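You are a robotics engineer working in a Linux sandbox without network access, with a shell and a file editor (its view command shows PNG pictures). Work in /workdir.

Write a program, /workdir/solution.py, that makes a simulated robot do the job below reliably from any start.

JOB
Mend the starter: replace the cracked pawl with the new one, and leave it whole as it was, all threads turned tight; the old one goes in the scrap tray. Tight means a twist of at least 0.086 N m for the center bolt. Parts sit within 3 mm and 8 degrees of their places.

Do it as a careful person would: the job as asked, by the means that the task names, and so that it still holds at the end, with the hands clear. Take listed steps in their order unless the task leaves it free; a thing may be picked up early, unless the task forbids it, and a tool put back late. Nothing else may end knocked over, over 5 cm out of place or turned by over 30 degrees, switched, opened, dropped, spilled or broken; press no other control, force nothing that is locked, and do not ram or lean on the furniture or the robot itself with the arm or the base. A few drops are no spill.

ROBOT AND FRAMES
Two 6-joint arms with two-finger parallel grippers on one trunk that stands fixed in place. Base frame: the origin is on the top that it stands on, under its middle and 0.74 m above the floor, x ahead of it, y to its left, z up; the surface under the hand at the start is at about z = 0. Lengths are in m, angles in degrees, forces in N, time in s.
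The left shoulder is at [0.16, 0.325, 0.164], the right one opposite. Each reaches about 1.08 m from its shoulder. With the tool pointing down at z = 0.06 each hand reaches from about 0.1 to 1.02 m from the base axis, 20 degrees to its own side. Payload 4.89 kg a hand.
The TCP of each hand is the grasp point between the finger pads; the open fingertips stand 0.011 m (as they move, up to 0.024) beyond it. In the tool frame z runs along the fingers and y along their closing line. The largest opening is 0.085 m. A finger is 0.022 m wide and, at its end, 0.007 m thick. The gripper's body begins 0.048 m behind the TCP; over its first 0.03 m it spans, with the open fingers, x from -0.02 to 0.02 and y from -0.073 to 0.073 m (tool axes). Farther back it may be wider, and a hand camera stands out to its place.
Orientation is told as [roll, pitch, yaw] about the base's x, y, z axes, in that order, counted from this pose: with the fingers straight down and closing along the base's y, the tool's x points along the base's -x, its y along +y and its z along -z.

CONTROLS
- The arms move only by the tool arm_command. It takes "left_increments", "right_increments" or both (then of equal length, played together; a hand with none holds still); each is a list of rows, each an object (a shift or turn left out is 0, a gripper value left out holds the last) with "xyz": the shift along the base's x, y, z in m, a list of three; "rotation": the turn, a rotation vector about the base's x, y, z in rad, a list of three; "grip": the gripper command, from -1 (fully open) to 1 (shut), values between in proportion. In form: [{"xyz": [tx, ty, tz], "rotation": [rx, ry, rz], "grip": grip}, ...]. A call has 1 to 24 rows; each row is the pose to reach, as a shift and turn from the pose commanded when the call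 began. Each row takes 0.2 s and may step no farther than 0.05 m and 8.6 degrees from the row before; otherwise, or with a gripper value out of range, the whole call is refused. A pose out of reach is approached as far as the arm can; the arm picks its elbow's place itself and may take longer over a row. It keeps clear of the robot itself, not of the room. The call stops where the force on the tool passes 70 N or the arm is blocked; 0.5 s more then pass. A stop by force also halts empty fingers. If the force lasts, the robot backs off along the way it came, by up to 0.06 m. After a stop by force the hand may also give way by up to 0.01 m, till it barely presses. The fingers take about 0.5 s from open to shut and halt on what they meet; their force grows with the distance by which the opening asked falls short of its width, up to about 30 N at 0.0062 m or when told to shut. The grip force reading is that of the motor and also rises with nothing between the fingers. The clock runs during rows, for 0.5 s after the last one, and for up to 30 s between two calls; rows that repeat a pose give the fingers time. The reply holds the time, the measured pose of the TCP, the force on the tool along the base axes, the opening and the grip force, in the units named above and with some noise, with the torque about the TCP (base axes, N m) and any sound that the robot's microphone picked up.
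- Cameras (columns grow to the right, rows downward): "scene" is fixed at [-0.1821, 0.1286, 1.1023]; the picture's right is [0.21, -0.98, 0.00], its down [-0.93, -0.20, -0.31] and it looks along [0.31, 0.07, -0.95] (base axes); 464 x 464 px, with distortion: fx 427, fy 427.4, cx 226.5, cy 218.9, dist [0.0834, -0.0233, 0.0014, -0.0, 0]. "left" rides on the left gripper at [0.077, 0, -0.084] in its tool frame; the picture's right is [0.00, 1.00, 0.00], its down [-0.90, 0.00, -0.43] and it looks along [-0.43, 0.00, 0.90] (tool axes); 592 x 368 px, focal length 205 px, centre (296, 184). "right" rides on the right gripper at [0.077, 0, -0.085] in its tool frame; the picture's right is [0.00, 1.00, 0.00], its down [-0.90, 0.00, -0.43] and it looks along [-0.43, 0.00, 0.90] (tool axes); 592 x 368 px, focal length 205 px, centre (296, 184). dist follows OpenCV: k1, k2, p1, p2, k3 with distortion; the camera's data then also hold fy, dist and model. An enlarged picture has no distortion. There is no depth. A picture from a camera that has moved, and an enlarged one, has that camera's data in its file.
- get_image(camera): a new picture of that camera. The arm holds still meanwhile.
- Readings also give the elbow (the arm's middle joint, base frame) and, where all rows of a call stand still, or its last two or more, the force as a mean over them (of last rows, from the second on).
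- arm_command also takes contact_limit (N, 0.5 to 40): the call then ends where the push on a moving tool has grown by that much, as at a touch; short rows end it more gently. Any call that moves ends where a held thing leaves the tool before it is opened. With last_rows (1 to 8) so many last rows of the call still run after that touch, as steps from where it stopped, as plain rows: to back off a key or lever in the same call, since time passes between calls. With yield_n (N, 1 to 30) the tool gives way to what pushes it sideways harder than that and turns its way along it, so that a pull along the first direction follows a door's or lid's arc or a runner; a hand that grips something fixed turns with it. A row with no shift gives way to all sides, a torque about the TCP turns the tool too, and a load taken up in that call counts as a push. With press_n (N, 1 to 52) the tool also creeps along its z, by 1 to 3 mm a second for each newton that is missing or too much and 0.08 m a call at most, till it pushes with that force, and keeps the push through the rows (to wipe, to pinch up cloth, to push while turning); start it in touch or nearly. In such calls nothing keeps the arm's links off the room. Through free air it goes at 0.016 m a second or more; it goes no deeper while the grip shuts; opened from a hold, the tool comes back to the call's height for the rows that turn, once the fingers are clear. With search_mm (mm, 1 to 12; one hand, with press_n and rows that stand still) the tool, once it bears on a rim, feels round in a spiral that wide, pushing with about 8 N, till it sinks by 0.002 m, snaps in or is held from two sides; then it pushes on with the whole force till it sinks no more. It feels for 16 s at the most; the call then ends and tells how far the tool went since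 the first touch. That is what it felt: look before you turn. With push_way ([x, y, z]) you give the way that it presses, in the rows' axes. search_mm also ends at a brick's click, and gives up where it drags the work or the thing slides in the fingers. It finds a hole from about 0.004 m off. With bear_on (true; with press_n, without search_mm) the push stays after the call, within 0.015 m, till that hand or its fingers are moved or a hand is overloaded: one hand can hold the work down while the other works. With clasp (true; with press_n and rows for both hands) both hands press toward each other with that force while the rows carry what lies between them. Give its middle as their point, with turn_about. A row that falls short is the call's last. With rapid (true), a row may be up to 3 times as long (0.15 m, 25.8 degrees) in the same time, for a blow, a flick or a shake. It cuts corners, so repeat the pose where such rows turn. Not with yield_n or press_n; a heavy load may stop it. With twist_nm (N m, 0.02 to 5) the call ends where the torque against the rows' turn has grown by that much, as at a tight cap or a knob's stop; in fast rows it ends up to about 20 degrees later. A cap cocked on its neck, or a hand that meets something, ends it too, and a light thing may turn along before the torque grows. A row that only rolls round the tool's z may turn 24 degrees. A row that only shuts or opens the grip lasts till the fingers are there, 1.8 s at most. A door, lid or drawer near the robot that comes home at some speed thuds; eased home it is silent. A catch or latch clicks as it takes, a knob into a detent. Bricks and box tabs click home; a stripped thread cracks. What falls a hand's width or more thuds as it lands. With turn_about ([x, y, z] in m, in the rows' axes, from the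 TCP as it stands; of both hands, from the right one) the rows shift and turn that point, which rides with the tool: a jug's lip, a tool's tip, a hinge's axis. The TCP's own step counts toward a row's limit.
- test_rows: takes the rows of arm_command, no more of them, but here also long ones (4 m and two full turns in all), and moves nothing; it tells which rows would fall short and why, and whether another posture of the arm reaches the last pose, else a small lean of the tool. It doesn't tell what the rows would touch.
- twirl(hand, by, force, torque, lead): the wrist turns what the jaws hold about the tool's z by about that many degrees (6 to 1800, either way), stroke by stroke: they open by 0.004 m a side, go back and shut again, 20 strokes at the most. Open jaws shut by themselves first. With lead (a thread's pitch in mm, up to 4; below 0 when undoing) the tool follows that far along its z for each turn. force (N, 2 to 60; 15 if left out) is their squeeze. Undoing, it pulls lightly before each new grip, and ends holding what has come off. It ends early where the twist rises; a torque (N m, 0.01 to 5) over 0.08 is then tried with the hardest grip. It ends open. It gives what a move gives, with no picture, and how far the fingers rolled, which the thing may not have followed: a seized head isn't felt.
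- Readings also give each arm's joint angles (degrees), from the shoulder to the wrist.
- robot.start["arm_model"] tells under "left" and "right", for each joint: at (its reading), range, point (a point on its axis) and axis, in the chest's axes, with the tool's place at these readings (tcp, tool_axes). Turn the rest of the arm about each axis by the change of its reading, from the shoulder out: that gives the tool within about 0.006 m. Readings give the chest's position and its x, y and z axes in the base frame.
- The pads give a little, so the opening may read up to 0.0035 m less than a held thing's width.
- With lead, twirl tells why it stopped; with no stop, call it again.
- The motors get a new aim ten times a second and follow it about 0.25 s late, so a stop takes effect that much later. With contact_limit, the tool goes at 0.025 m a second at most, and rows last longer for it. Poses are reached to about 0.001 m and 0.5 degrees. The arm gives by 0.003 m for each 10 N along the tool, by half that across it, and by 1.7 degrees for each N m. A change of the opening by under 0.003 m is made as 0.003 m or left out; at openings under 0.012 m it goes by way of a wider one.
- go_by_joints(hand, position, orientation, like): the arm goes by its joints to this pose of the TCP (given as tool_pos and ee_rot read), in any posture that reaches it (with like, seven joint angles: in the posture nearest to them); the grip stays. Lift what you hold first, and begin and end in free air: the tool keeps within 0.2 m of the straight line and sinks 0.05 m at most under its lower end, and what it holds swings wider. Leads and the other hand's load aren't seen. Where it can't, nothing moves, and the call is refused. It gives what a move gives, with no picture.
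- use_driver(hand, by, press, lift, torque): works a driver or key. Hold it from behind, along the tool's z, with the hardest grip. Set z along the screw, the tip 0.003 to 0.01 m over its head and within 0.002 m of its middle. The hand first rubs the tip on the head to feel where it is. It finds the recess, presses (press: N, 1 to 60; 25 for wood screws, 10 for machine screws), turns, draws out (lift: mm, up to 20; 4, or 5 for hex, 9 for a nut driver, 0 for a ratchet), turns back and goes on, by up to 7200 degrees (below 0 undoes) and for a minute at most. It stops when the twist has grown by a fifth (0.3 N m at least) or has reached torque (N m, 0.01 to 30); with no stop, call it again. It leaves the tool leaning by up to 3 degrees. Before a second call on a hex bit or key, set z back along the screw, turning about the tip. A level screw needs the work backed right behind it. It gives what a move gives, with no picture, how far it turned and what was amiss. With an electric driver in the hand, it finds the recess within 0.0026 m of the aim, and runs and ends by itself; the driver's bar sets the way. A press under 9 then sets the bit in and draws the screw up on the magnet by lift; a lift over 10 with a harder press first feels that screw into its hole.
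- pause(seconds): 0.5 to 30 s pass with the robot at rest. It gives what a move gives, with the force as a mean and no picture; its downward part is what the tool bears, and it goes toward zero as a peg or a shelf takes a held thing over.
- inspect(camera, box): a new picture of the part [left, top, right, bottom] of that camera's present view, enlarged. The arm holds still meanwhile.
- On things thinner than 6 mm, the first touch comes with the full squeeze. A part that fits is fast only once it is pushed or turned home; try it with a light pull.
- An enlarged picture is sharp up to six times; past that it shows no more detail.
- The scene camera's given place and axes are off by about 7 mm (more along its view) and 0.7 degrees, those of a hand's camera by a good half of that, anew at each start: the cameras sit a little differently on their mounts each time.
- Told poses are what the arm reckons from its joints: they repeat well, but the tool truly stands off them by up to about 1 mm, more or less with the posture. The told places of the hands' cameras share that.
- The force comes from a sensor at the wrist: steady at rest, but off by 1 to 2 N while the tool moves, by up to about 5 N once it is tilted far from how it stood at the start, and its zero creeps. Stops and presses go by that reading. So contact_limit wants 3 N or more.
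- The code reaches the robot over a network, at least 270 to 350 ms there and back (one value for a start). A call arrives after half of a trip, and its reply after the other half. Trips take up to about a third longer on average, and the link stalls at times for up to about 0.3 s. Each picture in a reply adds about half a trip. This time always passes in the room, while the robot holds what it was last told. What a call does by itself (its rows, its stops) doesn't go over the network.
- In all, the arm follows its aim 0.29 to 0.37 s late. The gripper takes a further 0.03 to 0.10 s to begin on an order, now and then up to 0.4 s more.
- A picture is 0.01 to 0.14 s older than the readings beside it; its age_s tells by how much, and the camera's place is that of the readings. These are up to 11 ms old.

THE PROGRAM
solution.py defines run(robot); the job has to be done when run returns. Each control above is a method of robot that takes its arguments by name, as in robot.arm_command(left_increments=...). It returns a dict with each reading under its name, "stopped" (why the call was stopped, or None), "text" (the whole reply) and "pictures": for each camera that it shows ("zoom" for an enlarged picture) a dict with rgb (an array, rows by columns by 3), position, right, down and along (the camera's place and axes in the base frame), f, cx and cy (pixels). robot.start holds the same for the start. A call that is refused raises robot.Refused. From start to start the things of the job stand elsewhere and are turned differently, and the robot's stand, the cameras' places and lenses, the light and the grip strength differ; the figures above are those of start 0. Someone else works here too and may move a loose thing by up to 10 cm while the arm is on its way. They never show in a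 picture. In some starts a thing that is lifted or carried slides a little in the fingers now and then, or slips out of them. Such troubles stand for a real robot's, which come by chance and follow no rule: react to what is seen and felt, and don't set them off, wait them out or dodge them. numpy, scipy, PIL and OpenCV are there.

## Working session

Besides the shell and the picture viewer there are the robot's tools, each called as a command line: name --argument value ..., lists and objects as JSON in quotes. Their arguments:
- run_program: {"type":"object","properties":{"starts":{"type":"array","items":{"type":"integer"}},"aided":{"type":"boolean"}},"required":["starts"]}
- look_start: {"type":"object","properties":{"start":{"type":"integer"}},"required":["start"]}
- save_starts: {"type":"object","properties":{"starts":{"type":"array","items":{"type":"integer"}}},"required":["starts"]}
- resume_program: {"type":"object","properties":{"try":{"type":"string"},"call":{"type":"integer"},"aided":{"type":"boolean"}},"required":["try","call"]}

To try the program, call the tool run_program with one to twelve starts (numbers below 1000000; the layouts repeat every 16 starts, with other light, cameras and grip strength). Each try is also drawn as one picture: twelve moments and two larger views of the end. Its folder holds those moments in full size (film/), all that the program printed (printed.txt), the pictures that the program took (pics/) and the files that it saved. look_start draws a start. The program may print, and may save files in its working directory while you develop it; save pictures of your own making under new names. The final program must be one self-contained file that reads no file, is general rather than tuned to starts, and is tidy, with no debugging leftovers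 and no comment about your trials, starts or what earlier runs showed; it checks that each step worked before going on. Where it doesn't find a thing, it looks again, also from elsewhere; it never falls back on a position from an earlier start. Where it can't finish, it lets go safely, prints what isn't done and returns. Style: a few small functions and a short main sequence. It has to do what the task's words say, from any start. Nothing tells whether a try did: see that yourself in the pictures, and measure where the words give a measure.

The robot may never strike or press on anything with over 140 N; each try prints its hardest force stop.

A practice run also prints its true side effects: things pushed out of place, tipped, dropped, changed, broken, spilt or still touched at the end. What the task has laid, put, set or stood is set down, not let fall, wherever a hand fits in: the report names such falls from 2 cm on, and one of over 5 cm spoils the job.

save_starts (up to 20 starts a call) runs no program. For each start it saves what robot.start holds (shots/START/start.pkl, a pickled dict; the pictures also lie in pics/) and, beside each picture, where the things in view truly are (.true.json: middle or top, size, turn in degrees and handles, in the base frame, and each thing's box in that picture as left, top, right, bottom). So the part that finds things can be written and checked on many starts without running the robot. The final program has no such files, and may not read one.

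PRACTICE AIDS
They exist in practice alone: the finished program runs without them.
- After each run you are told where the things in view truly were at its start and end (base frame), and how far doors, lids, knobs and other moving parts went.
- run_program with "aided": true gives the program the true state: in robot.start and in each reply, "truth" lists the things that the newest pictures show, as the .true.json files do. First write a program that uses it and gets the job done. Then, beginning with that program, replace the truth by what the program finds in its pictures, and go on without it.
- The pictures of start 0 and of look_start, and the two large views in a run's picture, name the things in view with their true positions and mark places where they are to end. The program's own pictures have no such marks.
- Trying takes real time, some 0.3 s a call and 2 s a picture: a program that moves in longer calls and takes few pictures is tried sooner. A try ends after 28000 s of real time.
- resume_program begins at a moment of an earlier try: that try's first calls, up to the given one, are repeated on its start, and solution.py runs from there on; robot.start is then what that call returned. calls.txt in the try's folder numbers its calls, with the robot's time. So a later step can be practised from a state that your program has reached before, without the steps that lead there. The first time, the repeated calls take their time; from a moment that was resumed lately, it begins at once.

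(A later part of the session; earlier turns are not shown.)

View /workdir/m92.png

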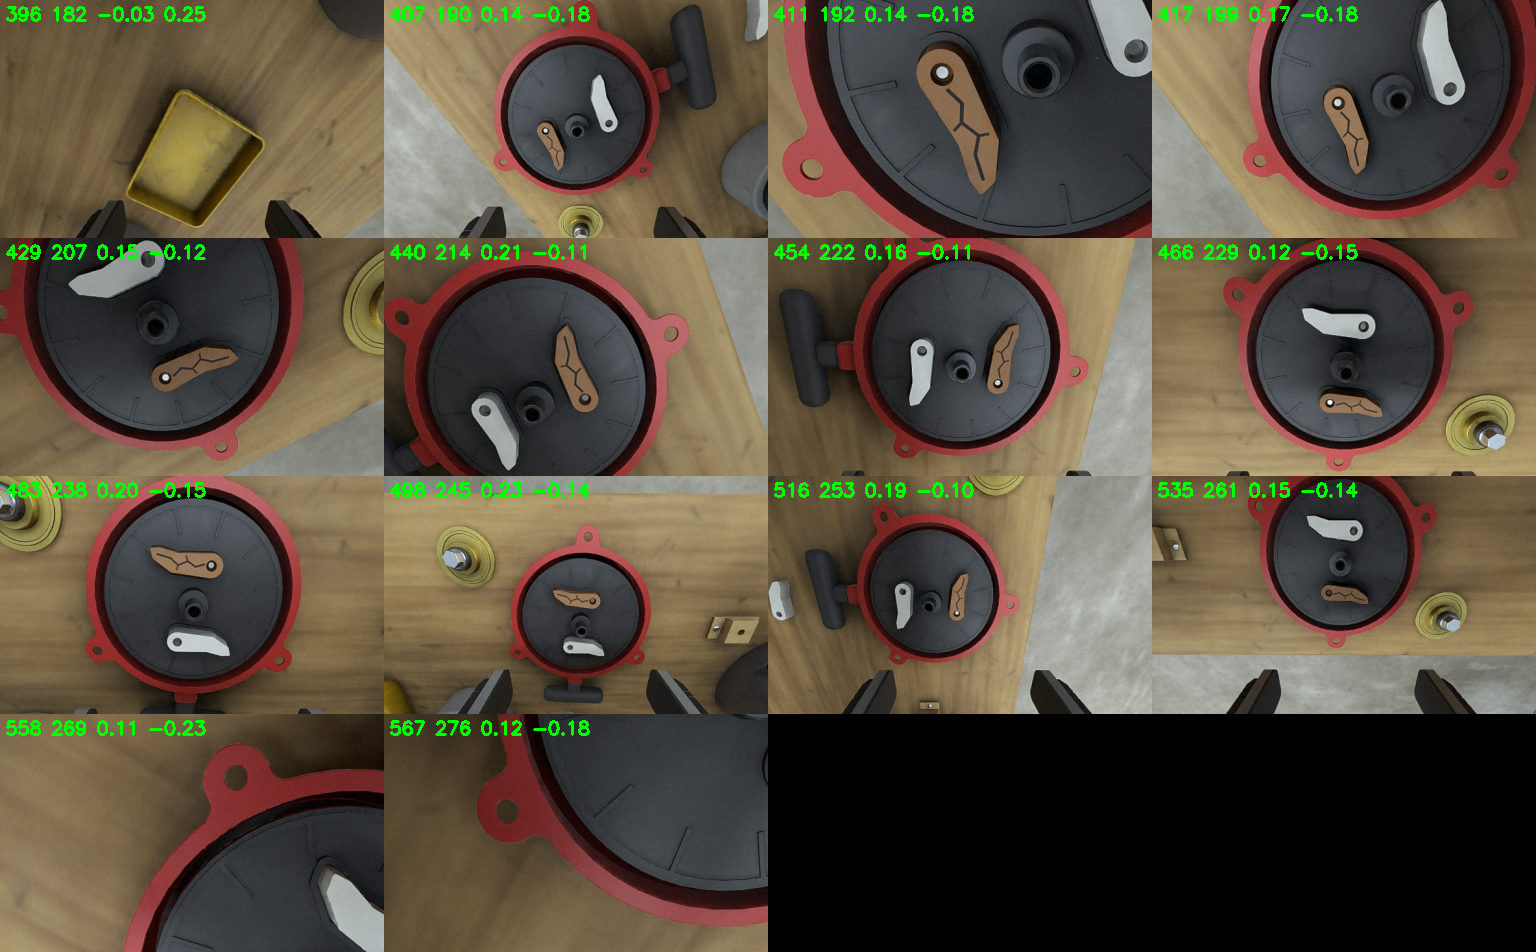

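View /workdir/m97.png

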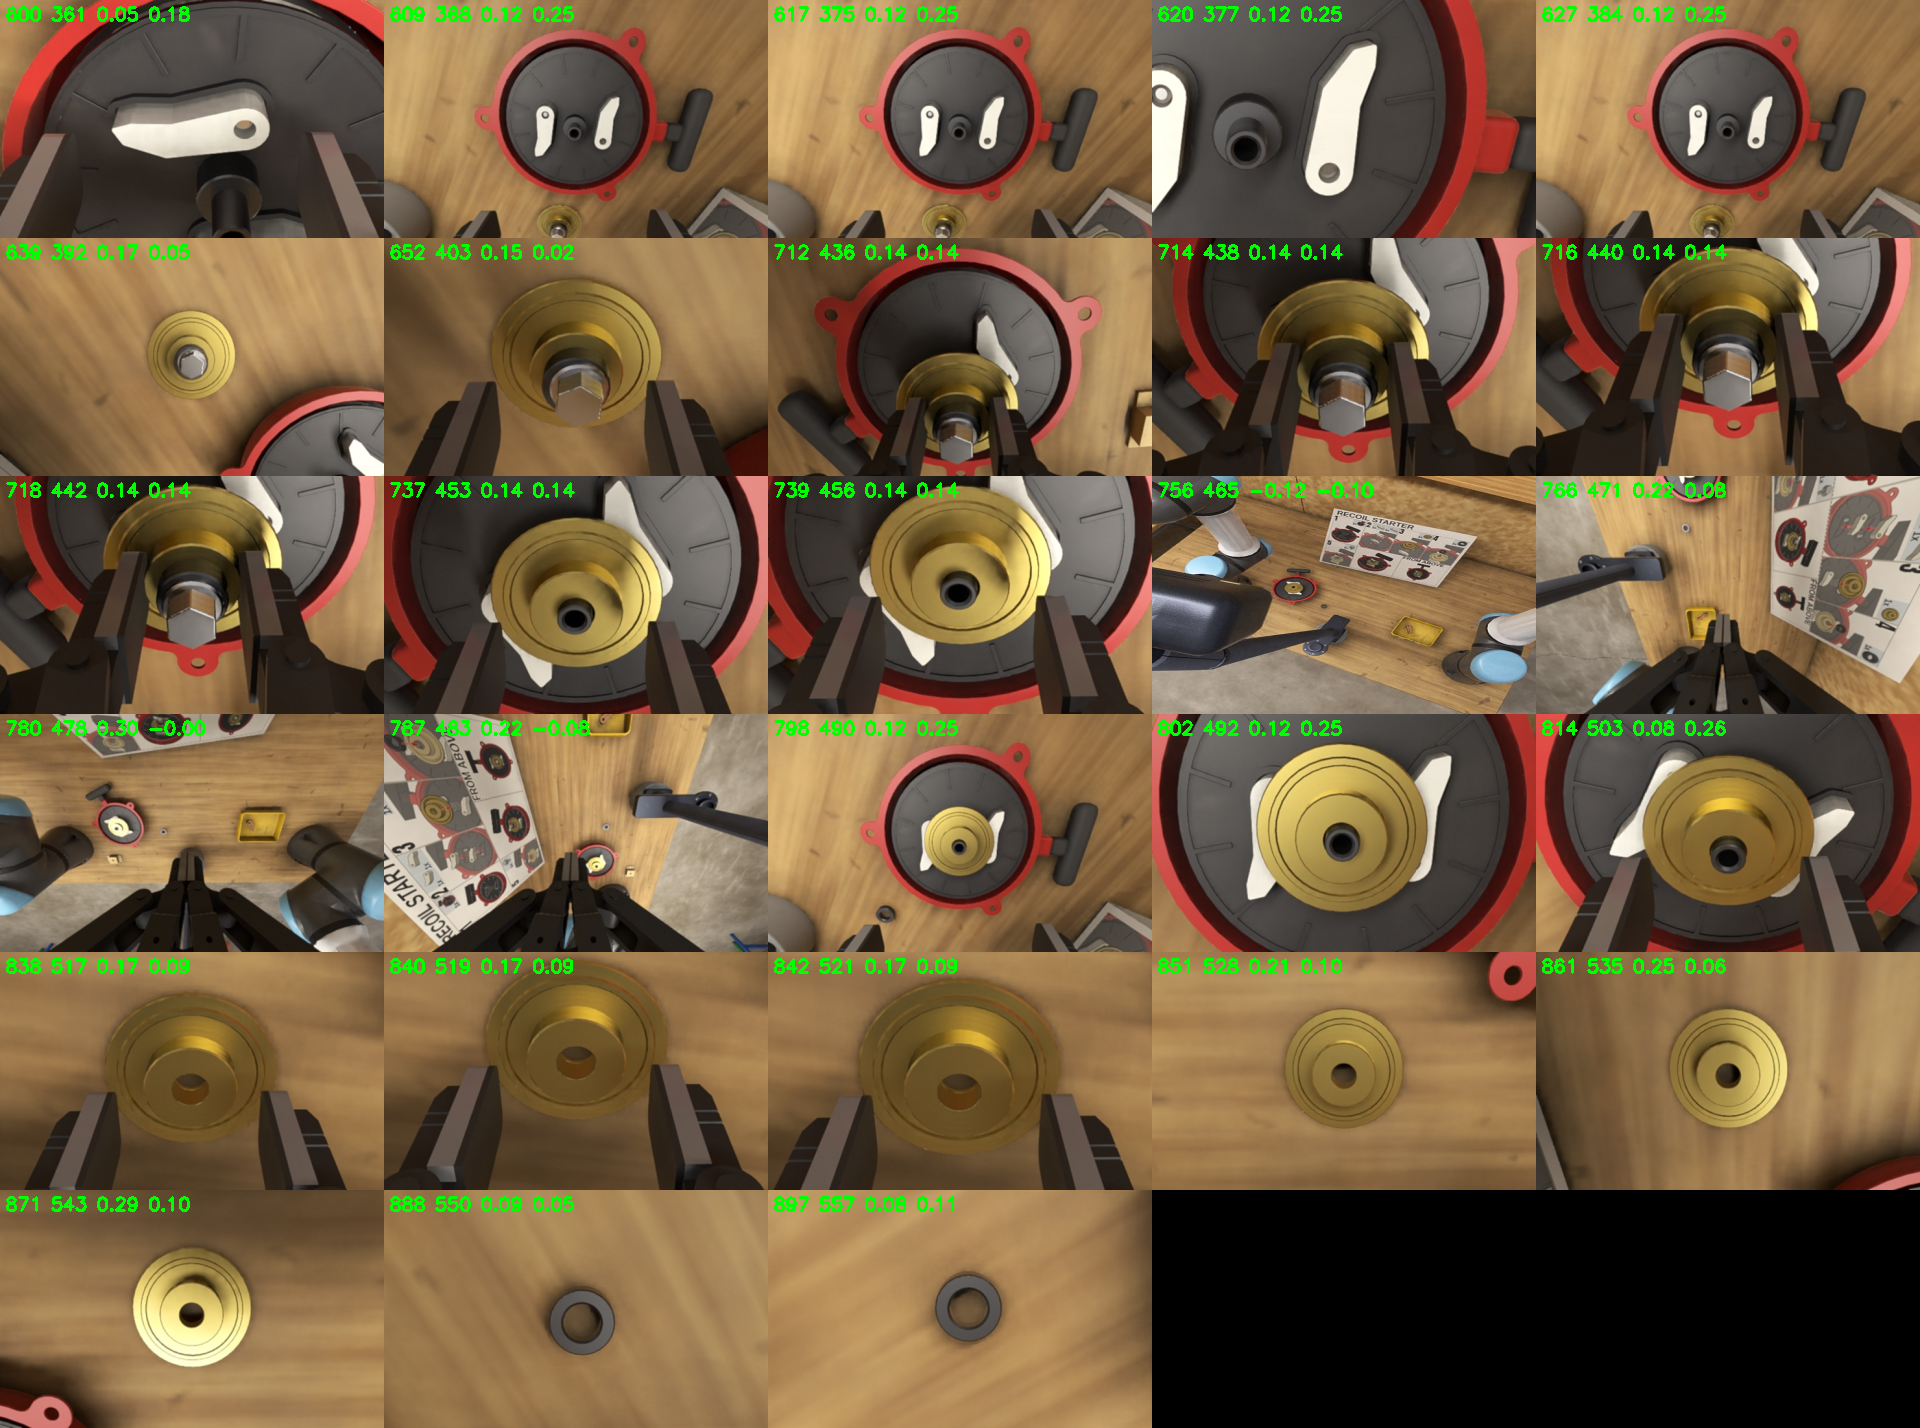

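```bash
cd /workdir && ls *.py | head -80; grep -n "^def \|^class \|    def " solution.py | head -150; cat mm.py | head -40
```

```text
big.py
bundle.py
dev.py
e1.py
e10.py
e11.py
e12.py
e13.py
e14.py
e15.py
e16.py
e2.py
e3.py
e4.py
e5.py
e6.py
e7.py
e8.py
e9.py
ed.py
geo.py
lib0.py
mm.py
mont.py
off.py
p1.py
p2.py
p3.py
p4.py
p5.py
p6.py
p7.py
p8.py
p9.py
pv.py
solution.py
solution_035.py
solution_039.py
solution_040.py
st.py
sv.py
t1.py
t10.py
t11.py
t12.py
t13.py
t14.py
t15.py
t16.py
t17.py
t18.py
t19.py
t2.py
t20.py
t21.py
t22.py
t23.py
t24.py
t25.py
t26.py
t27.py
t28.py
t29.py
t3.py
t30.py
t31.py
t32.py
t33.py
t34.py
t35.py
t4.py
t5.py
t6.py
t7.py
t8.py
t9.py
21:class Trouble(Exception):
25:class Stuck(Trouble):
31:def pose(x=0.0, y=0.0, z=0.0, yaw=0.0, pitch=0.0, roll=0.0):
38:def apply(T, points):
42:def yaw_of(T):
46:def wrap(angle, period=360):
50:def apart(A, B):
54:def tilt_of(T):
58:def upright(T):
62:def above(T, height):
66:def turned(poses, step):
71:def circle(radius, n=24, centre=(0, 0), start=0, span=360):
76:def box(x0, x1, y0, y1):
80:def at(outline, z):
85:def loop(outline, z):
89:def prism(outline, bottom, top):
93:def disc(radius, z, centre=(0, 0)):
99:class Shape:
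106:    def __init__(self, name, lines, solids, spacing=2 * MM, rests=(), width=None, grips=(), tint=None, core=None):
119:    def foot(self, T):
125:    def hides(self, T, points, eye):
137:    def distance(self, T, points):
145:def starter_shape():
158:def pawl_shape(name, tint):
172:def tray_shape():
181:def plate_shape():
188:def washer_shape():
195:def bolt_shape():
218:def finger_reach(width):
224:def fingers_shape(width):
256:def ramp(x, zero, one):
260:class View:
263:    def __init__(self, picture, camera=None, screens=()):
274:    def project(self, points):
278:    def scale(self, point):
282:    def shows(self, points):
286:    def read(self, image, points):
294:    def edges(self, shape, T, others=()):
305:    def wood(self):
314:    def colours(self):
328:    def tints(self):
334:    def suits(self, shape, T, shifts):
340:    def share(self, colour, places, points):
345:def grid(centre, half, step):
350:def spot(views, shape):
364:def nearest_edges(view, points, normals, reach):
378:def fit(views, shape, T, slack, others=()):
405:def best_fit(views, shape, poses, slack, others=()):
411:def search(view, shape, rests, places, step, others=()):
450:class Hand:
453:    def __init__(self, robot, name, places):
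464:    def note(self, reply):
476:    def rows(self, poses):
483:    def follow(self, poses, **options):
492:    def line(self, goal, step):
502:    def go(self, goal):
507:    def rise(self, z):
510:    def settle(self, goal):
518:    def feel(self, goal, limit=4):
523:    def jaws(self, width):
529:    def heading(self, ways):
534:    def config(self, T):
537:    def crowding(self, configs):
557:    def floor(self, places):
564:    def routes(self, goal):
581:    def poses(self, way, step, turn):
593:    def route(self, goal, sweep=0):
601:    def ranked(self, goals, start, sweep=0):
611:    def travel(self, goal):
626:    def park(self):
633:    def look(self, point, half):
644:    def calibrate(self):
667:def lies_flat(thing, T):
671:def sits(part, T, seat):
675:class Bench:
678:    def __init__(self, robot):
684:    def use(self, hand):
692:    def either_hand(self):
697:    def survey(self, things):
712:    def strays(self):
724:    def load(self, thing):
730:    def note(self, thing, T):
735:    def has_missed(self, grip):
738:    def others(self, thing):
741:    def accept(self, thing, views, poses, least, *slacks):
749:    def see(self, thing, view=None):
758:    def guesses(self, thing, view, centre, half):
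771:    def reachable(self, goals, start, widths=(0.085,), part=None, sweep=0):
781:    def stand_over(self, place, away_from):
792:    def seek(self, thing, centre, half):
809:    def areas(self, thing):
820:    def locate(self, thing):
831:    def free_spots(self, part):
856:def ways_to_move(bench, part, spots, tip, anyhow):
884:def plan(bench, part, spots, tip=False, anyhow=False):
892:def line_up_stack(hand, goal):
906:def lift(bench, height, tare):
915:def pick(bench, part, start, width):
937:def aim(bench, base, seat):
951:def put(bench, end):
969:def release(bench):
980:def let_go(bench):
1000:def move(bench, part, start, end, width):
1005:def make_room(bench, part):
1015:def bring(bench, part, base, seats, is_there):
1046:def touch_bolt(bench, sweep):
1064:def press_turn(hand, degrees):
1079:def twirl(hand, turns):
1095:def in_stack(bench, part):
1101:def missing_from_plate(bench):
1117:def stack_in_line(bench):
1124:def straighten_stack(bench):
1138:def size_up(bench):
1146:def slacken_bolt(bench):
1152:def undo_bolt(bench):
1161:def find_pawls(bench):
1174:def lift_plate(bench):
1193:def scrap_old_pawl(bench):
1200:def seat_pawls(bench):
1206:def refit_plate(bench):
1217:def tighten_bolt(bench):
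1232:def attempt(bench, step, tries=6):
1245:def run(robot):
import cv2,numpy as np,glob,os,json
def pics(r):
    ts=[float(l.split()[1]) for l in open(f'runs/{r}/calls.txt') if 'inspect' in l]
    fs=sorted(glob.glob(f'runs/{r}/pics/*_zoom.png'),key=lambda f:int(os.path.basename(f).split('_')[0]))
    return list(zip(ts,fs))
def mont(items,cols,name,W=384):
    ims=[]
    for t,f in items:
        im=cv2.resize(cv2.imread(f),(W,W*368//592),interpolation=cv2.INTER_AREA); p=json.load(open(f[:-3]+'json')).get('position',[0,0])
        cv2.putText(im,'%.0f %s %.2f %.2f'%(t,os.path.basename(f)[:3],p[0],p[1]),(5,20),0,0.6,(0,255,0),2); ims.append(im)
    while len(ims)%cols: ims.append(0*ims[0])
    cv2.imwrite(name,np.vstack([np.hstack(ims[i:i+cols]) for i in range(0,len(ims),cols)]))
```

```bash
cd /workdir && sed -n 150,520p solution.py
```

```text
    for angle in (-90, 30, 150):
        ear = circle(76.9, 1, start=angle)[0]
        solids += [prism(circle(9, 8, ear), 0, 29)]
        lines += [disc(3.3, 29.6, ear), at(circle(9.25, 8, ear, angle - 70, 140), 29.6),
                  at(circle(70.9, 30, (0, 0), angle + 13, 94), 29.6)]
    return Shape('starter', lines, solids)


def pawl_shape(name, tint):
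    """Its x runs from the pivot hole to the tip of the toe, and its origin is in the middle."""
    toe = np.array([(5.05, -2.17), (16.8, -2.3), (22.1, -0.7), (22.25, 0), (19.5, 5), (7.2, 9.7)])
    heel = np.vstack([toe[-1], circle(7.05, 10, (-15.2, 0), 101.6, 180), toe[0]])
    lines = [prism([corner], -6, 6) for corner in toe[[2, 4, 5]]]
    for z in (-6, 6):
        lines += [loop(np.vstack([heel[1:], toe[1:]]), z), disc(3.1, z, (-15.2, 0))]
    faces = [pose(z=0.006), pose(z=0.006, roll=180), pose(z=0.0088, roll=-90) @ pose(yaw=-6.7),
             pose(z=0.0048, roll=90) @ pose(yaw=-8.5)]
    return Shape(name, lines, [prism(heel, -6, 6), prism(toe, -6, 6)], 1.5 * MM,
                 rests=turned(faces, 8), width=0.0445, grips=turned([pose(z=0.0244, yaw=90)], 180),
                 tint=tint, core=at([(-6, 0), (0, 2), (6, 2), (11, 2), (15, 1)], 0))


def tray_shape():
    rim = np.vstack([circle(10, 4, (55 * x, 40 * y), start, 90)
                     for x, y, start in [(1, 1, 0), (-1, 1, 90), (-1, -1, 180), (1, -1, 270)]])
    walls = [prism(side * wall, 0, 30) for side in (-1, 1)
             for wall in (box(62, 65, -45, 45), box(-60, 60, 47, 50))]
    return Shape('scrap tray', [loop(rim, 30), loop(rim - 3 * np.sign(rim), 30)],
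                 [prism(rim, 0, 4)] + walls, 5 * MM, rests=turned([pose()], 4))


def plate_shape():
    lines = [disc(29, 2), disc(22.15, 2.8), disc(14.95, 3.1), disc(15, 11.4)]
    return Shape('friction plate', lines, [prism(circle(29), 0, 2), prism(circle(14.9), 2, 11.4)],
                 rests=[pose(), pose(z=0.012)] + turned([pose(z=0.007, roll=15)], 40),
                 width=0.03, grips=turned([pose(z=0.0285)], 30))


def washer_shape():
    lines = [disc(10.5, -3.3), disc(10.5, 3.1), disc(6.3, 3.75)]
    return Shape('spacer washer', lines, [prism(circle(10.4), -3.75, 3.1)], MM,
                 rests=[pose(z=0.00375)] + turned([pose(z=0.0105, roll=roll) for roll in (40, 65, 90)], 20),
                 width=0.021, grips=turned([pose(z=0.0262)], 30), tint='grey', core=at(circle(8.4, 8), 0))


def bolt_shape():
    """Its origin is in the middle of the flange, which is where the jaws take it."""
    head = circle(7.3, 6)
    lines = [loop(head, 8.8), disc(9, -0.5), disc(8.7, 0.7), disc(2.6, -19.2)]
    lines += [prism([corner], 1.5, 8.5) for corner in head] + [prism([(x, 0)], -18.5, -1.5) for x in (-2.7, 2.7)]
    solids = [prism(circle(8.7), -0.7, 0.7), prism(head, 0.7, 8.8), prism(circle(2.5), -19.2, -0.7)]
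    lying, on_end = [pose(z=0.009, roll=roll) for roll in (80, 105)], [pose(z=0.009, roll=180), pose(z=0.0192)]
    return Shape('center bolt', lines, solids, MM, rests=turned(lying, 10) + turned(on_end, 140),
                 width=0.018, grips=turned([pose(z=0.027)], 30),
                 tint='grey', core=np.vstack([at(circle(1, 2), z) for z in (-4, -8, -12, -16)]))


STARTER, TRAY, PLATE, WASHER, BOLT = starter_shape(), tray_shape(), plate_shape(), washer_shape(), bolt_shape()
OLD_PAWL, NEW_PAWL, GOOD_PAWL = map(pawl_shape, ('cracked pawl', 'new pawl', 'sound pawl'), ('tan', 'white', 'white'))
LEAFLET = Shape('leaflet', [], [np.vstack([at(box(-210, 210, 0, 193), 0), at(box(-210, 210, 130, 140), 265)])])

# Where the parts sit in the starter's frame.
PAWL_SEAT = pose(-0.009, -0.025, 0.026, -11.1) @ pose(0.0152)
PLATE_SEAT = pose(z=0.038)
ON_PLATE = {WASHER: pose(z=0.01575), BOLT: pose(z=0.0202)}
BOLT_TOP = 0.067


def finger_reach(width):
    """How far the fingertips stand beyond the TCP."""
    return np.interp(width, [0, 0.013, 0.03, 0.045, 0.06, 0.073, 0.085],
                     [0.024, 0.0243, 0.0235, 0.0218, 0.0189, 0.0152, 0.0107])


def fingers_shape(width):
    lines, solids = [], [prism(box(-20, 20, -40, 40), 48, 78)]
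    tip = -finger_reach(width) / MM
    for side in (-1, 1):
        face, seam, back, link, knuckle = side * (width / MM / 2 + np.array([0.05, 1.57, 6.65, 16, 35]))
        lines += [MM * np.array(line) + (0, 0, tip * MM) for line in (
            [(-11, seam, 3.1), (-11, back, 3.1), (-11, back, 37), (-11, seam, 37), (-11, seam, 3.1)],
            [(-7, face, -0.4), (7, face, -0.4)], [(11, face, 5), (11, face, 36.9), (11, seam, 36.9)])]
        solids += [prism(box(-11, 11, face, back), tip + 3.1, tip + 36.9),
                   prism(box(-9, 9, face, back), tip, tip + 3.1),
                   prism(box(-7.5, 7.5, back, link), tip + 10, 48),
                   prism(box(-19, 19, back, knuckle), tip + 42, 60)]
    return Shape('fingers', lines, solids, 1 * MM)


# What each thing looks like from afar: (colour, points at which it shows that colour).
PRINTS = np.vstack([circle(38, 8, (-25, 68)), circle(26, 6, (130, 72))]) * MM
BORDER = np.array([(x, 7) for x in range(-195, 196, 39)]
                  + [(x, y) for x in (65, 195) for y in (40, 80, 120)]) * MM
LOOKS = {
    STARTER: [('red', at(circle(67), 28)), ('grey', at(circle(48, 12), 26))],
    TRAY: [('yellow', at(np.vstack([circle(20, 6), circle(45, 12)]), 15)),
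           ('wood', at(circle(105, 12), 0))],
    NEW_PAWL: [('white', at(np.vstack([[(0, 0)], circle(4, 4)]), 8)), ('wood', at(circle(36, 16), 0))],
    LEAFLET: [('white', BORDER @ [(1, 0, 0), (0, 0.45, 0.89)]),
              ('ink', PRINTS @ [(1, 0, 0), (0, 0.45, 0.89)]),
              ('wood', at([(x, -14) for x in range(-195, 196, 39)], 0))],
}


# ---------------------------------------------------------------- seeing

def ramp(x, zero, one):
    return np.clip((x - zero) / (one - zero), 0, 1)


class View:
    """A picture with its camera. `screens` lists the (shape, pose) that stand in the way."""

    def __init__(self, picture, camera=None, screens=()):
        self.rgb, self.camera, self.screens = np.float32(picture['rgb']), camera, list(screens)
        if camera is None:
            axes = np.transpose([picture[key] for key in ('right', 'down', 'along')])
            self.camera = pose(*picture['position'])
            self.camera[:3, :3] = Rotation.from_matrix(axes).as_matrix()
        self.eye, self.focus = self.camera[:3, 3], picture['f']
        lens = [(picture['f'], 0, picture['cx'] - 0.5),
                (0, picture.get('fy', picture['f']), picture['cy'] - 0.5), (0, 0, 1)]
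        self.matrix = np.float32(lens @ inv(self.camera)[:3])

    def project(self, points):
        q = apply(self.matrix, points)
        return q[..., :2] / np.maximum(q[..., 2:], 1e-3)

    def scale(self, point):
        """Pixels to the metre at the point."""
        return self.focus / norm(point - self.eye)

    def shows(self, points):
        uv = self.project(points)
        return ((uv > 2) & (uv < np.array(self.rgb.shape[1::-1]) - 3)).all(-1)

    def read(self, image, points):
        """The image's values where the points appear; 0 outside the picture."""
        uv = np.float32(self.project(points))
        flat = uv.reshape(-1, 2)
        flat = np.pad(flat, ((0, -len(flat) % 1000), (0, 0))).reshape(-1, 1000, 2)
        values = cv2.remap(image, flat, None, cv2.INTER_LINEAR)
        return values.ravel()[:uv.size // 2].reshape(uv.shape[:-1])

    def edges(self, shape, T, others=()):
        """The shape's edge points that show when it stands at T, and their normals in the picture."""
        points = apply(T, shape.points)
        keep = self.shows(points)
        for screen, place in [(shape, T), *self.screens, *others]:
            keep &= ~screen.hides(place, points, self.eye)
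        points, ways = points[keep], shape.ways[keep] @ T[:3, :3].T
        along = self.project(points + ways * MM) - self.project(points)
        return points, along[:, ::-1] * (1, -1) / (norm(along, axis=1, keepdims=True) + 1e-9)

    def wood(self):
        """The colour of the bench, or None if too little of it shows."""
        bench = grid((0.1, 0, 0), 0.2, 0.008)
        u, v = self.project(bench[self.shows(bench)]).astype(int).T
        warmth = self.rgb[v, u] @ (1, 0, -1.3)
        wooden = warmth > np.clip(0.65 * np.percentile(np.r_[warmth, 0], 80), 15, 40)
        return np.median(self.rgb[v, u][wooden], 0) if wooden.sum() > 60 else None

    def colours(self):
        """Maps from 0 to 1 of the colours that matter, judged against that of the bench."""
        if self.wood is None:
            return collections.defaultdict(lambda: 0 * self.rgb[..., 0])
        r, g, b = np.log((self.rgb + 8) / (self.wood + 8)).transpose(2, 0, 1)
        red, rough = ramp(r - g, 0.2, 0.5), cv2.morphologyEx(g, cv2.MORPH_GRADIENT, np.ones((3, 3)))
        wood = (ramp(abs(r - g), 0.2, 0.1) * ramp(abs(g - b), 0.35, 0.2) * ramp(abs(r - b), 0.4, 0.25)
                * ramp(g, -0.9, -0.6))
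        return {'red': red, 'yellow': ramp(g - b, 0.25, 0.5), 'ink': np.maximum(red, ramp(g, -0.3, -0.6)),
                'grey': ramp(b - r, 0.1, 0.3) * ramp(g, 0.1, -0.1),
                'white': ramp(b - r, 0.2, 0.45) * ramp(g, -0.15, 0.1),
                'wood': wood, 'bare': wood * ramp(rough, 0.35, 0.2)}

    def tints(self):
        """Maps from 0 to 1 of the parts' colours in a close view."""
        r, _, b = self.rgb.transpose(2, 0, 1)
        grey = ramp(np.log((r + 8) / (b + 8)), 0.48, 0.3)
        return {'grey': grey, 'tan': 1 - grey, 'white': grey * ramp(b / np.median(r + 1), 0.55, 0.75)}

    def suits(self, shape, T, shifts):
        """From 0 to 1, how well the colour suits a part at T, for each shift. Steel counts only once tumbled."""
        if shape.tint is None or shape.tint == 'grey' and tilt_of(T) < LEAN:
            return 1
        return ramp(self.read(self.tints[shape.tint], shifts[:, None] + apply(T, shape.core)).mean(1), 0, 0.55)

    def share(self, colour, places, points):
        """For each place, the share of the points about it that show the colour."""
        return self.read(self.colours[colour], places[:, None] + np.float32(points)).mean(1)


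def grid(centre, half, step):
    offsets = np.arange(-half, half + step / 2, step)
    return np.float32([(x, y, 0) for x in offsets for y in offsets] + np.array(centre))


def spot(views, shape):
    """The pose on the bench at which the pictures' colours best match the thing's looks."""
    step, turn = (0.012, 4) if shape is LEAFLET else (0.004, 360)
    places, found = grid((0.1, 0, 0), 0.42, step), []
    for T in turned([pose()], turn):
        total = 0
        for view in views:
            score = np.prod([view.share(colour, places, apply(T, points)) for colour, points in LOOKS[shape]], 0)
            size = 1 + 2 * int(0.016 / step)
            total += score + cv2.dilate(score.reshape(-1, round(len(score) ** 0.5)), np.ones((size, size))).ravel()
        found.append((total.max(), pose(*places[total.argmax()]) @ T))
    return max(found, key=lambda item: item[0])[1]


def nearest_edges(view, points, normals, reach):
    """For each point, how many pixels along its normal the picture has an edge, and how clear it is."""
    steps = np.arange(-np.ceil(reach) - 1.5, np.ceil(reach) + 2, 0.5)
    uv = np.float32(view.project(points)[:, None] + normals[:, None] * steps[:, None])
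    profile = cv2.remap(cv2.GaussianBlur(view.rgb, (0, 0), 0.7), uv, None, cv2.INTER_CUBIC,
                        borderMode=cv2.BORDER_REPLICATE)
    slope = norm(np.diff(np.sqrt(np.maximum(profile, 0) + 5), axis=1), axis=2) * 2
    left, mid, right = slope[:, :-2], slope[:, 1:-1], slope[:, 2:]
    offsets = steps[1:-2] + 0.25 + 0.25 * (left - right) / np.minimum(left - 2 * mid + right, -1e-6)
    clear = np.clip((mid - 0.1) / 0.3, 0, 1) * (mid >= np.maximum(left, right))
    pick = np.arange(len(mid)), (clear * np.sqrt(mid) * np.exp(-(offsets / reach) ** 2)).argmax(1)
    return np.clip(offsets[pick], -99, 99), clear[pick]


def fit(views, shape, T, slack, others=()):
    """Moves the shape from T until its edges lie on the pictures': (share of edges that do, pose).

    slack: how far off T may be in x, y, z, yaw, pitch and roll.
    """
    frame = upright(T)
    slack, x, start = np.array(slack, float), np.zeros(6), inv(frame) @ T
    scale = views[-1].scale(T[:3, 3])
    for reach in np.geomspace(np.clip(1.5 * slack[0] * scale, 3, 25), 2, 10):
        stiffness, pull, hits = np.eye(6), -x, []
        for view in views:
            points, normals = view.edges(shape, T, others)
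            if len(points) < 12:
                continue
            offsets, clear = nearest_edges(view, points, normals, reach)
            local, uv = apply(inv(frame @ pose(*x * slack)), points), view.project(points)
            slopes = np.transpose([((view.project(apply(frame @ pose(*(x + d) * slack), local)) - uv)
                                    * normals).sum(1) * 10 for d in np.eye(6) / 10])
            weighted = slopes.T * clear / (1 + (2 * offsets / reach) ** 2) * 400 / reach ** 2 / len(points)
            stiffness, pull = stiffness + weighted @ slopes, pull + weighted @ offsets
            clear *= view.suits(shape, T, np.zeros((1, 3)))
            hits += list(clear * (abs(offsets) < 1 + 0.15 * MM * scale * len(views)))
        x += np.linalg.solve(stiffness, pull)
        T = frame @ pose(*x * slack) @ start
    return sum(hits) / (len(hits) + 5 * len(views) - 4), T


def best_fit(views, shape, poses, slack, others=()):
    """The best fit from any of the poses; the first one is preferred."""
    fits = [fit(views, shape, T, slack, others) for T in poses]
    return fits[np.argmax([score - 0.02 * (i > 0) for i, (score, _) in enumerate(fits)])]


def search(view, shape, rests, places, step, others=()):
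    """The likeliest poses of the shape: each of the rests at the best of the places, `step` apart."""
    centre = np.median(places, 0)
    smooth = cv2.GaussianBlur(np.sqrt(view.rgb + 5), (0, 0), 1)
    dx, dy = (cv2.Sobel(smooth, -1, *order, scale=1 / 8) for order in ((1, 0), (0, 1)))
    whole, maps = np.hypot(norm(dx, axis=2), norm(dy, axis=2)) + 1e-6, []
    size = 1 + 2 * int(step * view.scale(centre) / 2)
    for c, s in circle(1, 16)[:8]:
        across = norm(c * dx + s * dy, axis=2)
        clear = np.clip((across - 0.08) / 0.25, 0, 1) * (across / whole) ** 8
        maps.append(cv2.blur(cv2.dilate(np.float32(clear), np.ones((size, size))), (size, size)))
    found = []
    for rest in rests:
        points, normals = view.edges(shape, pose(*centre) @ rest, others)
        some = slice(None, None, 1 + len(points) // 70)
        points, bins = np.float32(points[some] - centre), np.arctan2(*normals[some].T[::-1]) * 8 / np.pi
        score = np.zeros(len(places))
        for k in set(np.int32(bins.round() % 8)):
            score += view.read(maps[k], places[:, None] + points[bins.round() % 8 == k]).sum(1)
        score *= view.suits(shape, rest, places)
        found.append((score.max() / max(len(points), 12), pose(*places[score.argmax()]) @ rest))
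    return [T for _, T in sorted(found, key=lambda item: -item[0])]


# ---------------------------------------------------------------- moving

CAMERA = pose(-0.077, 0, 0.0845, 90, 0, 154.5)      # in the hand's frame, as built
WOOD_WARMTH = 2.1   # the bench's red over its blue in plain light
LOW_Z = 0.064       # at this height of the TCP a held part passes over the starter's rim and the tray,
POST_Z = 0.088      # at this one over the starter's bare post;
CLEAR_Z = 0.115     # at this one the fingers pass over its bolt,
HIGH_Z = 0.33       # and at this one over the leaflet
# Balls (x, y, z, radius) that wrap the hand, in its frame.
HAND_BALLS = np.array([(0, -0.04, 0, 0.02), (0, 0.04, 0, 0.02), (0, -0.045, 0.06, 0.035),
                       (0, 0.045, 0.06, 0.035), (-0.077, 0, 0.095, 0.035), (0, 0, 0.15, 0.045),
                       (0, 0, 0.25, 0.05)])
WRIST_BALL = (0, 0, 0.29, 0.11)


class Hand:
    """One arm. For planning, its upright poses are (x, y, z, twist of the wrist)."""

    def __init__(self, robot, name, places):
        self.robot, self.name, self.places = robot, name, places
        self.side = 1 if name == 'left' else -1
        self.home = pose(0.27, 0.86 * self.side, HIGH_Z, 90 * self.side)
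        self.lookout = pose(0.22, 0, HIGH_Z, 90 * self.side)
        self.mount, self.held_width, self.shut = CAMERA, None, False
        self.balance = (1, 1, 1)        # gains that undo the camera's colour cast
        self.overhang = 0               # how much lower than usual the held part hangs
        self.aim = np.zeros((4, 4))     # the pose last commanded, as far as it is known
        self.note(robot.start)

    def note(self, reply):
        self.reply, self.width = reply, reply[self.name + '_gripper_width']
        self.burden = -reply[self.name + '_force'][2]
        self.pose = pose(*reply[self.name + '_tool_pos'], *reply[self.name + '_ee_rot'][::-1])
        error = abs(self.aim - self.pose)
        if error[:3, 3].max() > 1.5 * MM or error.max() > 0.02:
            self.aim = self.pose
        if self.held_width and self.width < self.held_width - 4 * MM:
            self.held_width = None
            raise Trouble('a part slipped out of the fingers')
        return reply['stopped']

    def rows(self, poses):
        axes = Rotation.from_matrix([T[:3, :3] for T in (self.aim, *poses)])
        turns, summed = (axes[1:] * axes[0].inv()).as_rotvec(), (axes[1:] * axes[:-1].inv()).as_rotvec().cumsum(0)
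        turns = np.where(norm(summed, axis=1, keepdims=True) < 3.1, turns, summed)
        return {self.name + '_increments': [{'xyz': (T - self.aim)[:3, 3].tolist(), 'rotation': turn.tolist()}
                                            for T, turn in zip(poses, turns)]}

    def follow(self, poses, **options):
        """Goes through the poses; returns why it stopped short, if it did."""
        for i in range(0, len(poses), 22):
            reply = self.robot.arm_command(**self.rows(poses[i:i + 22]), **options)
            self.aim = goal = poses[i:i + 22][-1]
            if self.note(reply) or norm((goal - self.pose)[:3, 3]) > 0.02:
                return reply['stopped'] or 'out of reach'
            self.aim = 0.7 * self.aim + 0.3 * self.pose

    def line(self, goal, step):
        shift = (goal - self.aim)[:3, 3]
        start, end = Rotation.from_matrix([self.aim[:3, :3], goal[:3, :3]])
        turn = (end * start.inv()).as_rotvec()
        n = int(max(norm(shift) / step, np.degrees(norm(turn)) / 7)) + 1
        poses, shares = np.repeat([goal], n, 0), np.arange(1 - n, 1)[:, None] / n
        poses[:, :3, 3] += shares * shift
        poses[:, :3, :3] = (Rotation.from_rotvec(shares * turn) * end).as_matrix()
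        return poses

    def go(self, goal):
        """Moves straight to the goal through free air."""
        if self.follow(self.line(goal, 0.015 if self.held_width else 0.04)):
            raise Trouble('the arm was held up')

    def rise(self, z):
        self.go(above(self.pose, max(z - self.pose[2, 3], 0)))

    def settle(self, goal):
        """Comes down to the goal, again if need be: the joints stick in smaller moves."""
        self.go(goal)
        for _ in range(3):
            if apart(goal, self.pose) > 0.3 * MM:
                self.go(above(goal, 0.004))
                self.go(goal)

    def feel(self, goal, limit=4):
        """Moves gently to the goal or to the first touch; returns the way left."""
        self.follow(self.line(goal, 2 * MM), contact_limit=limit)
```

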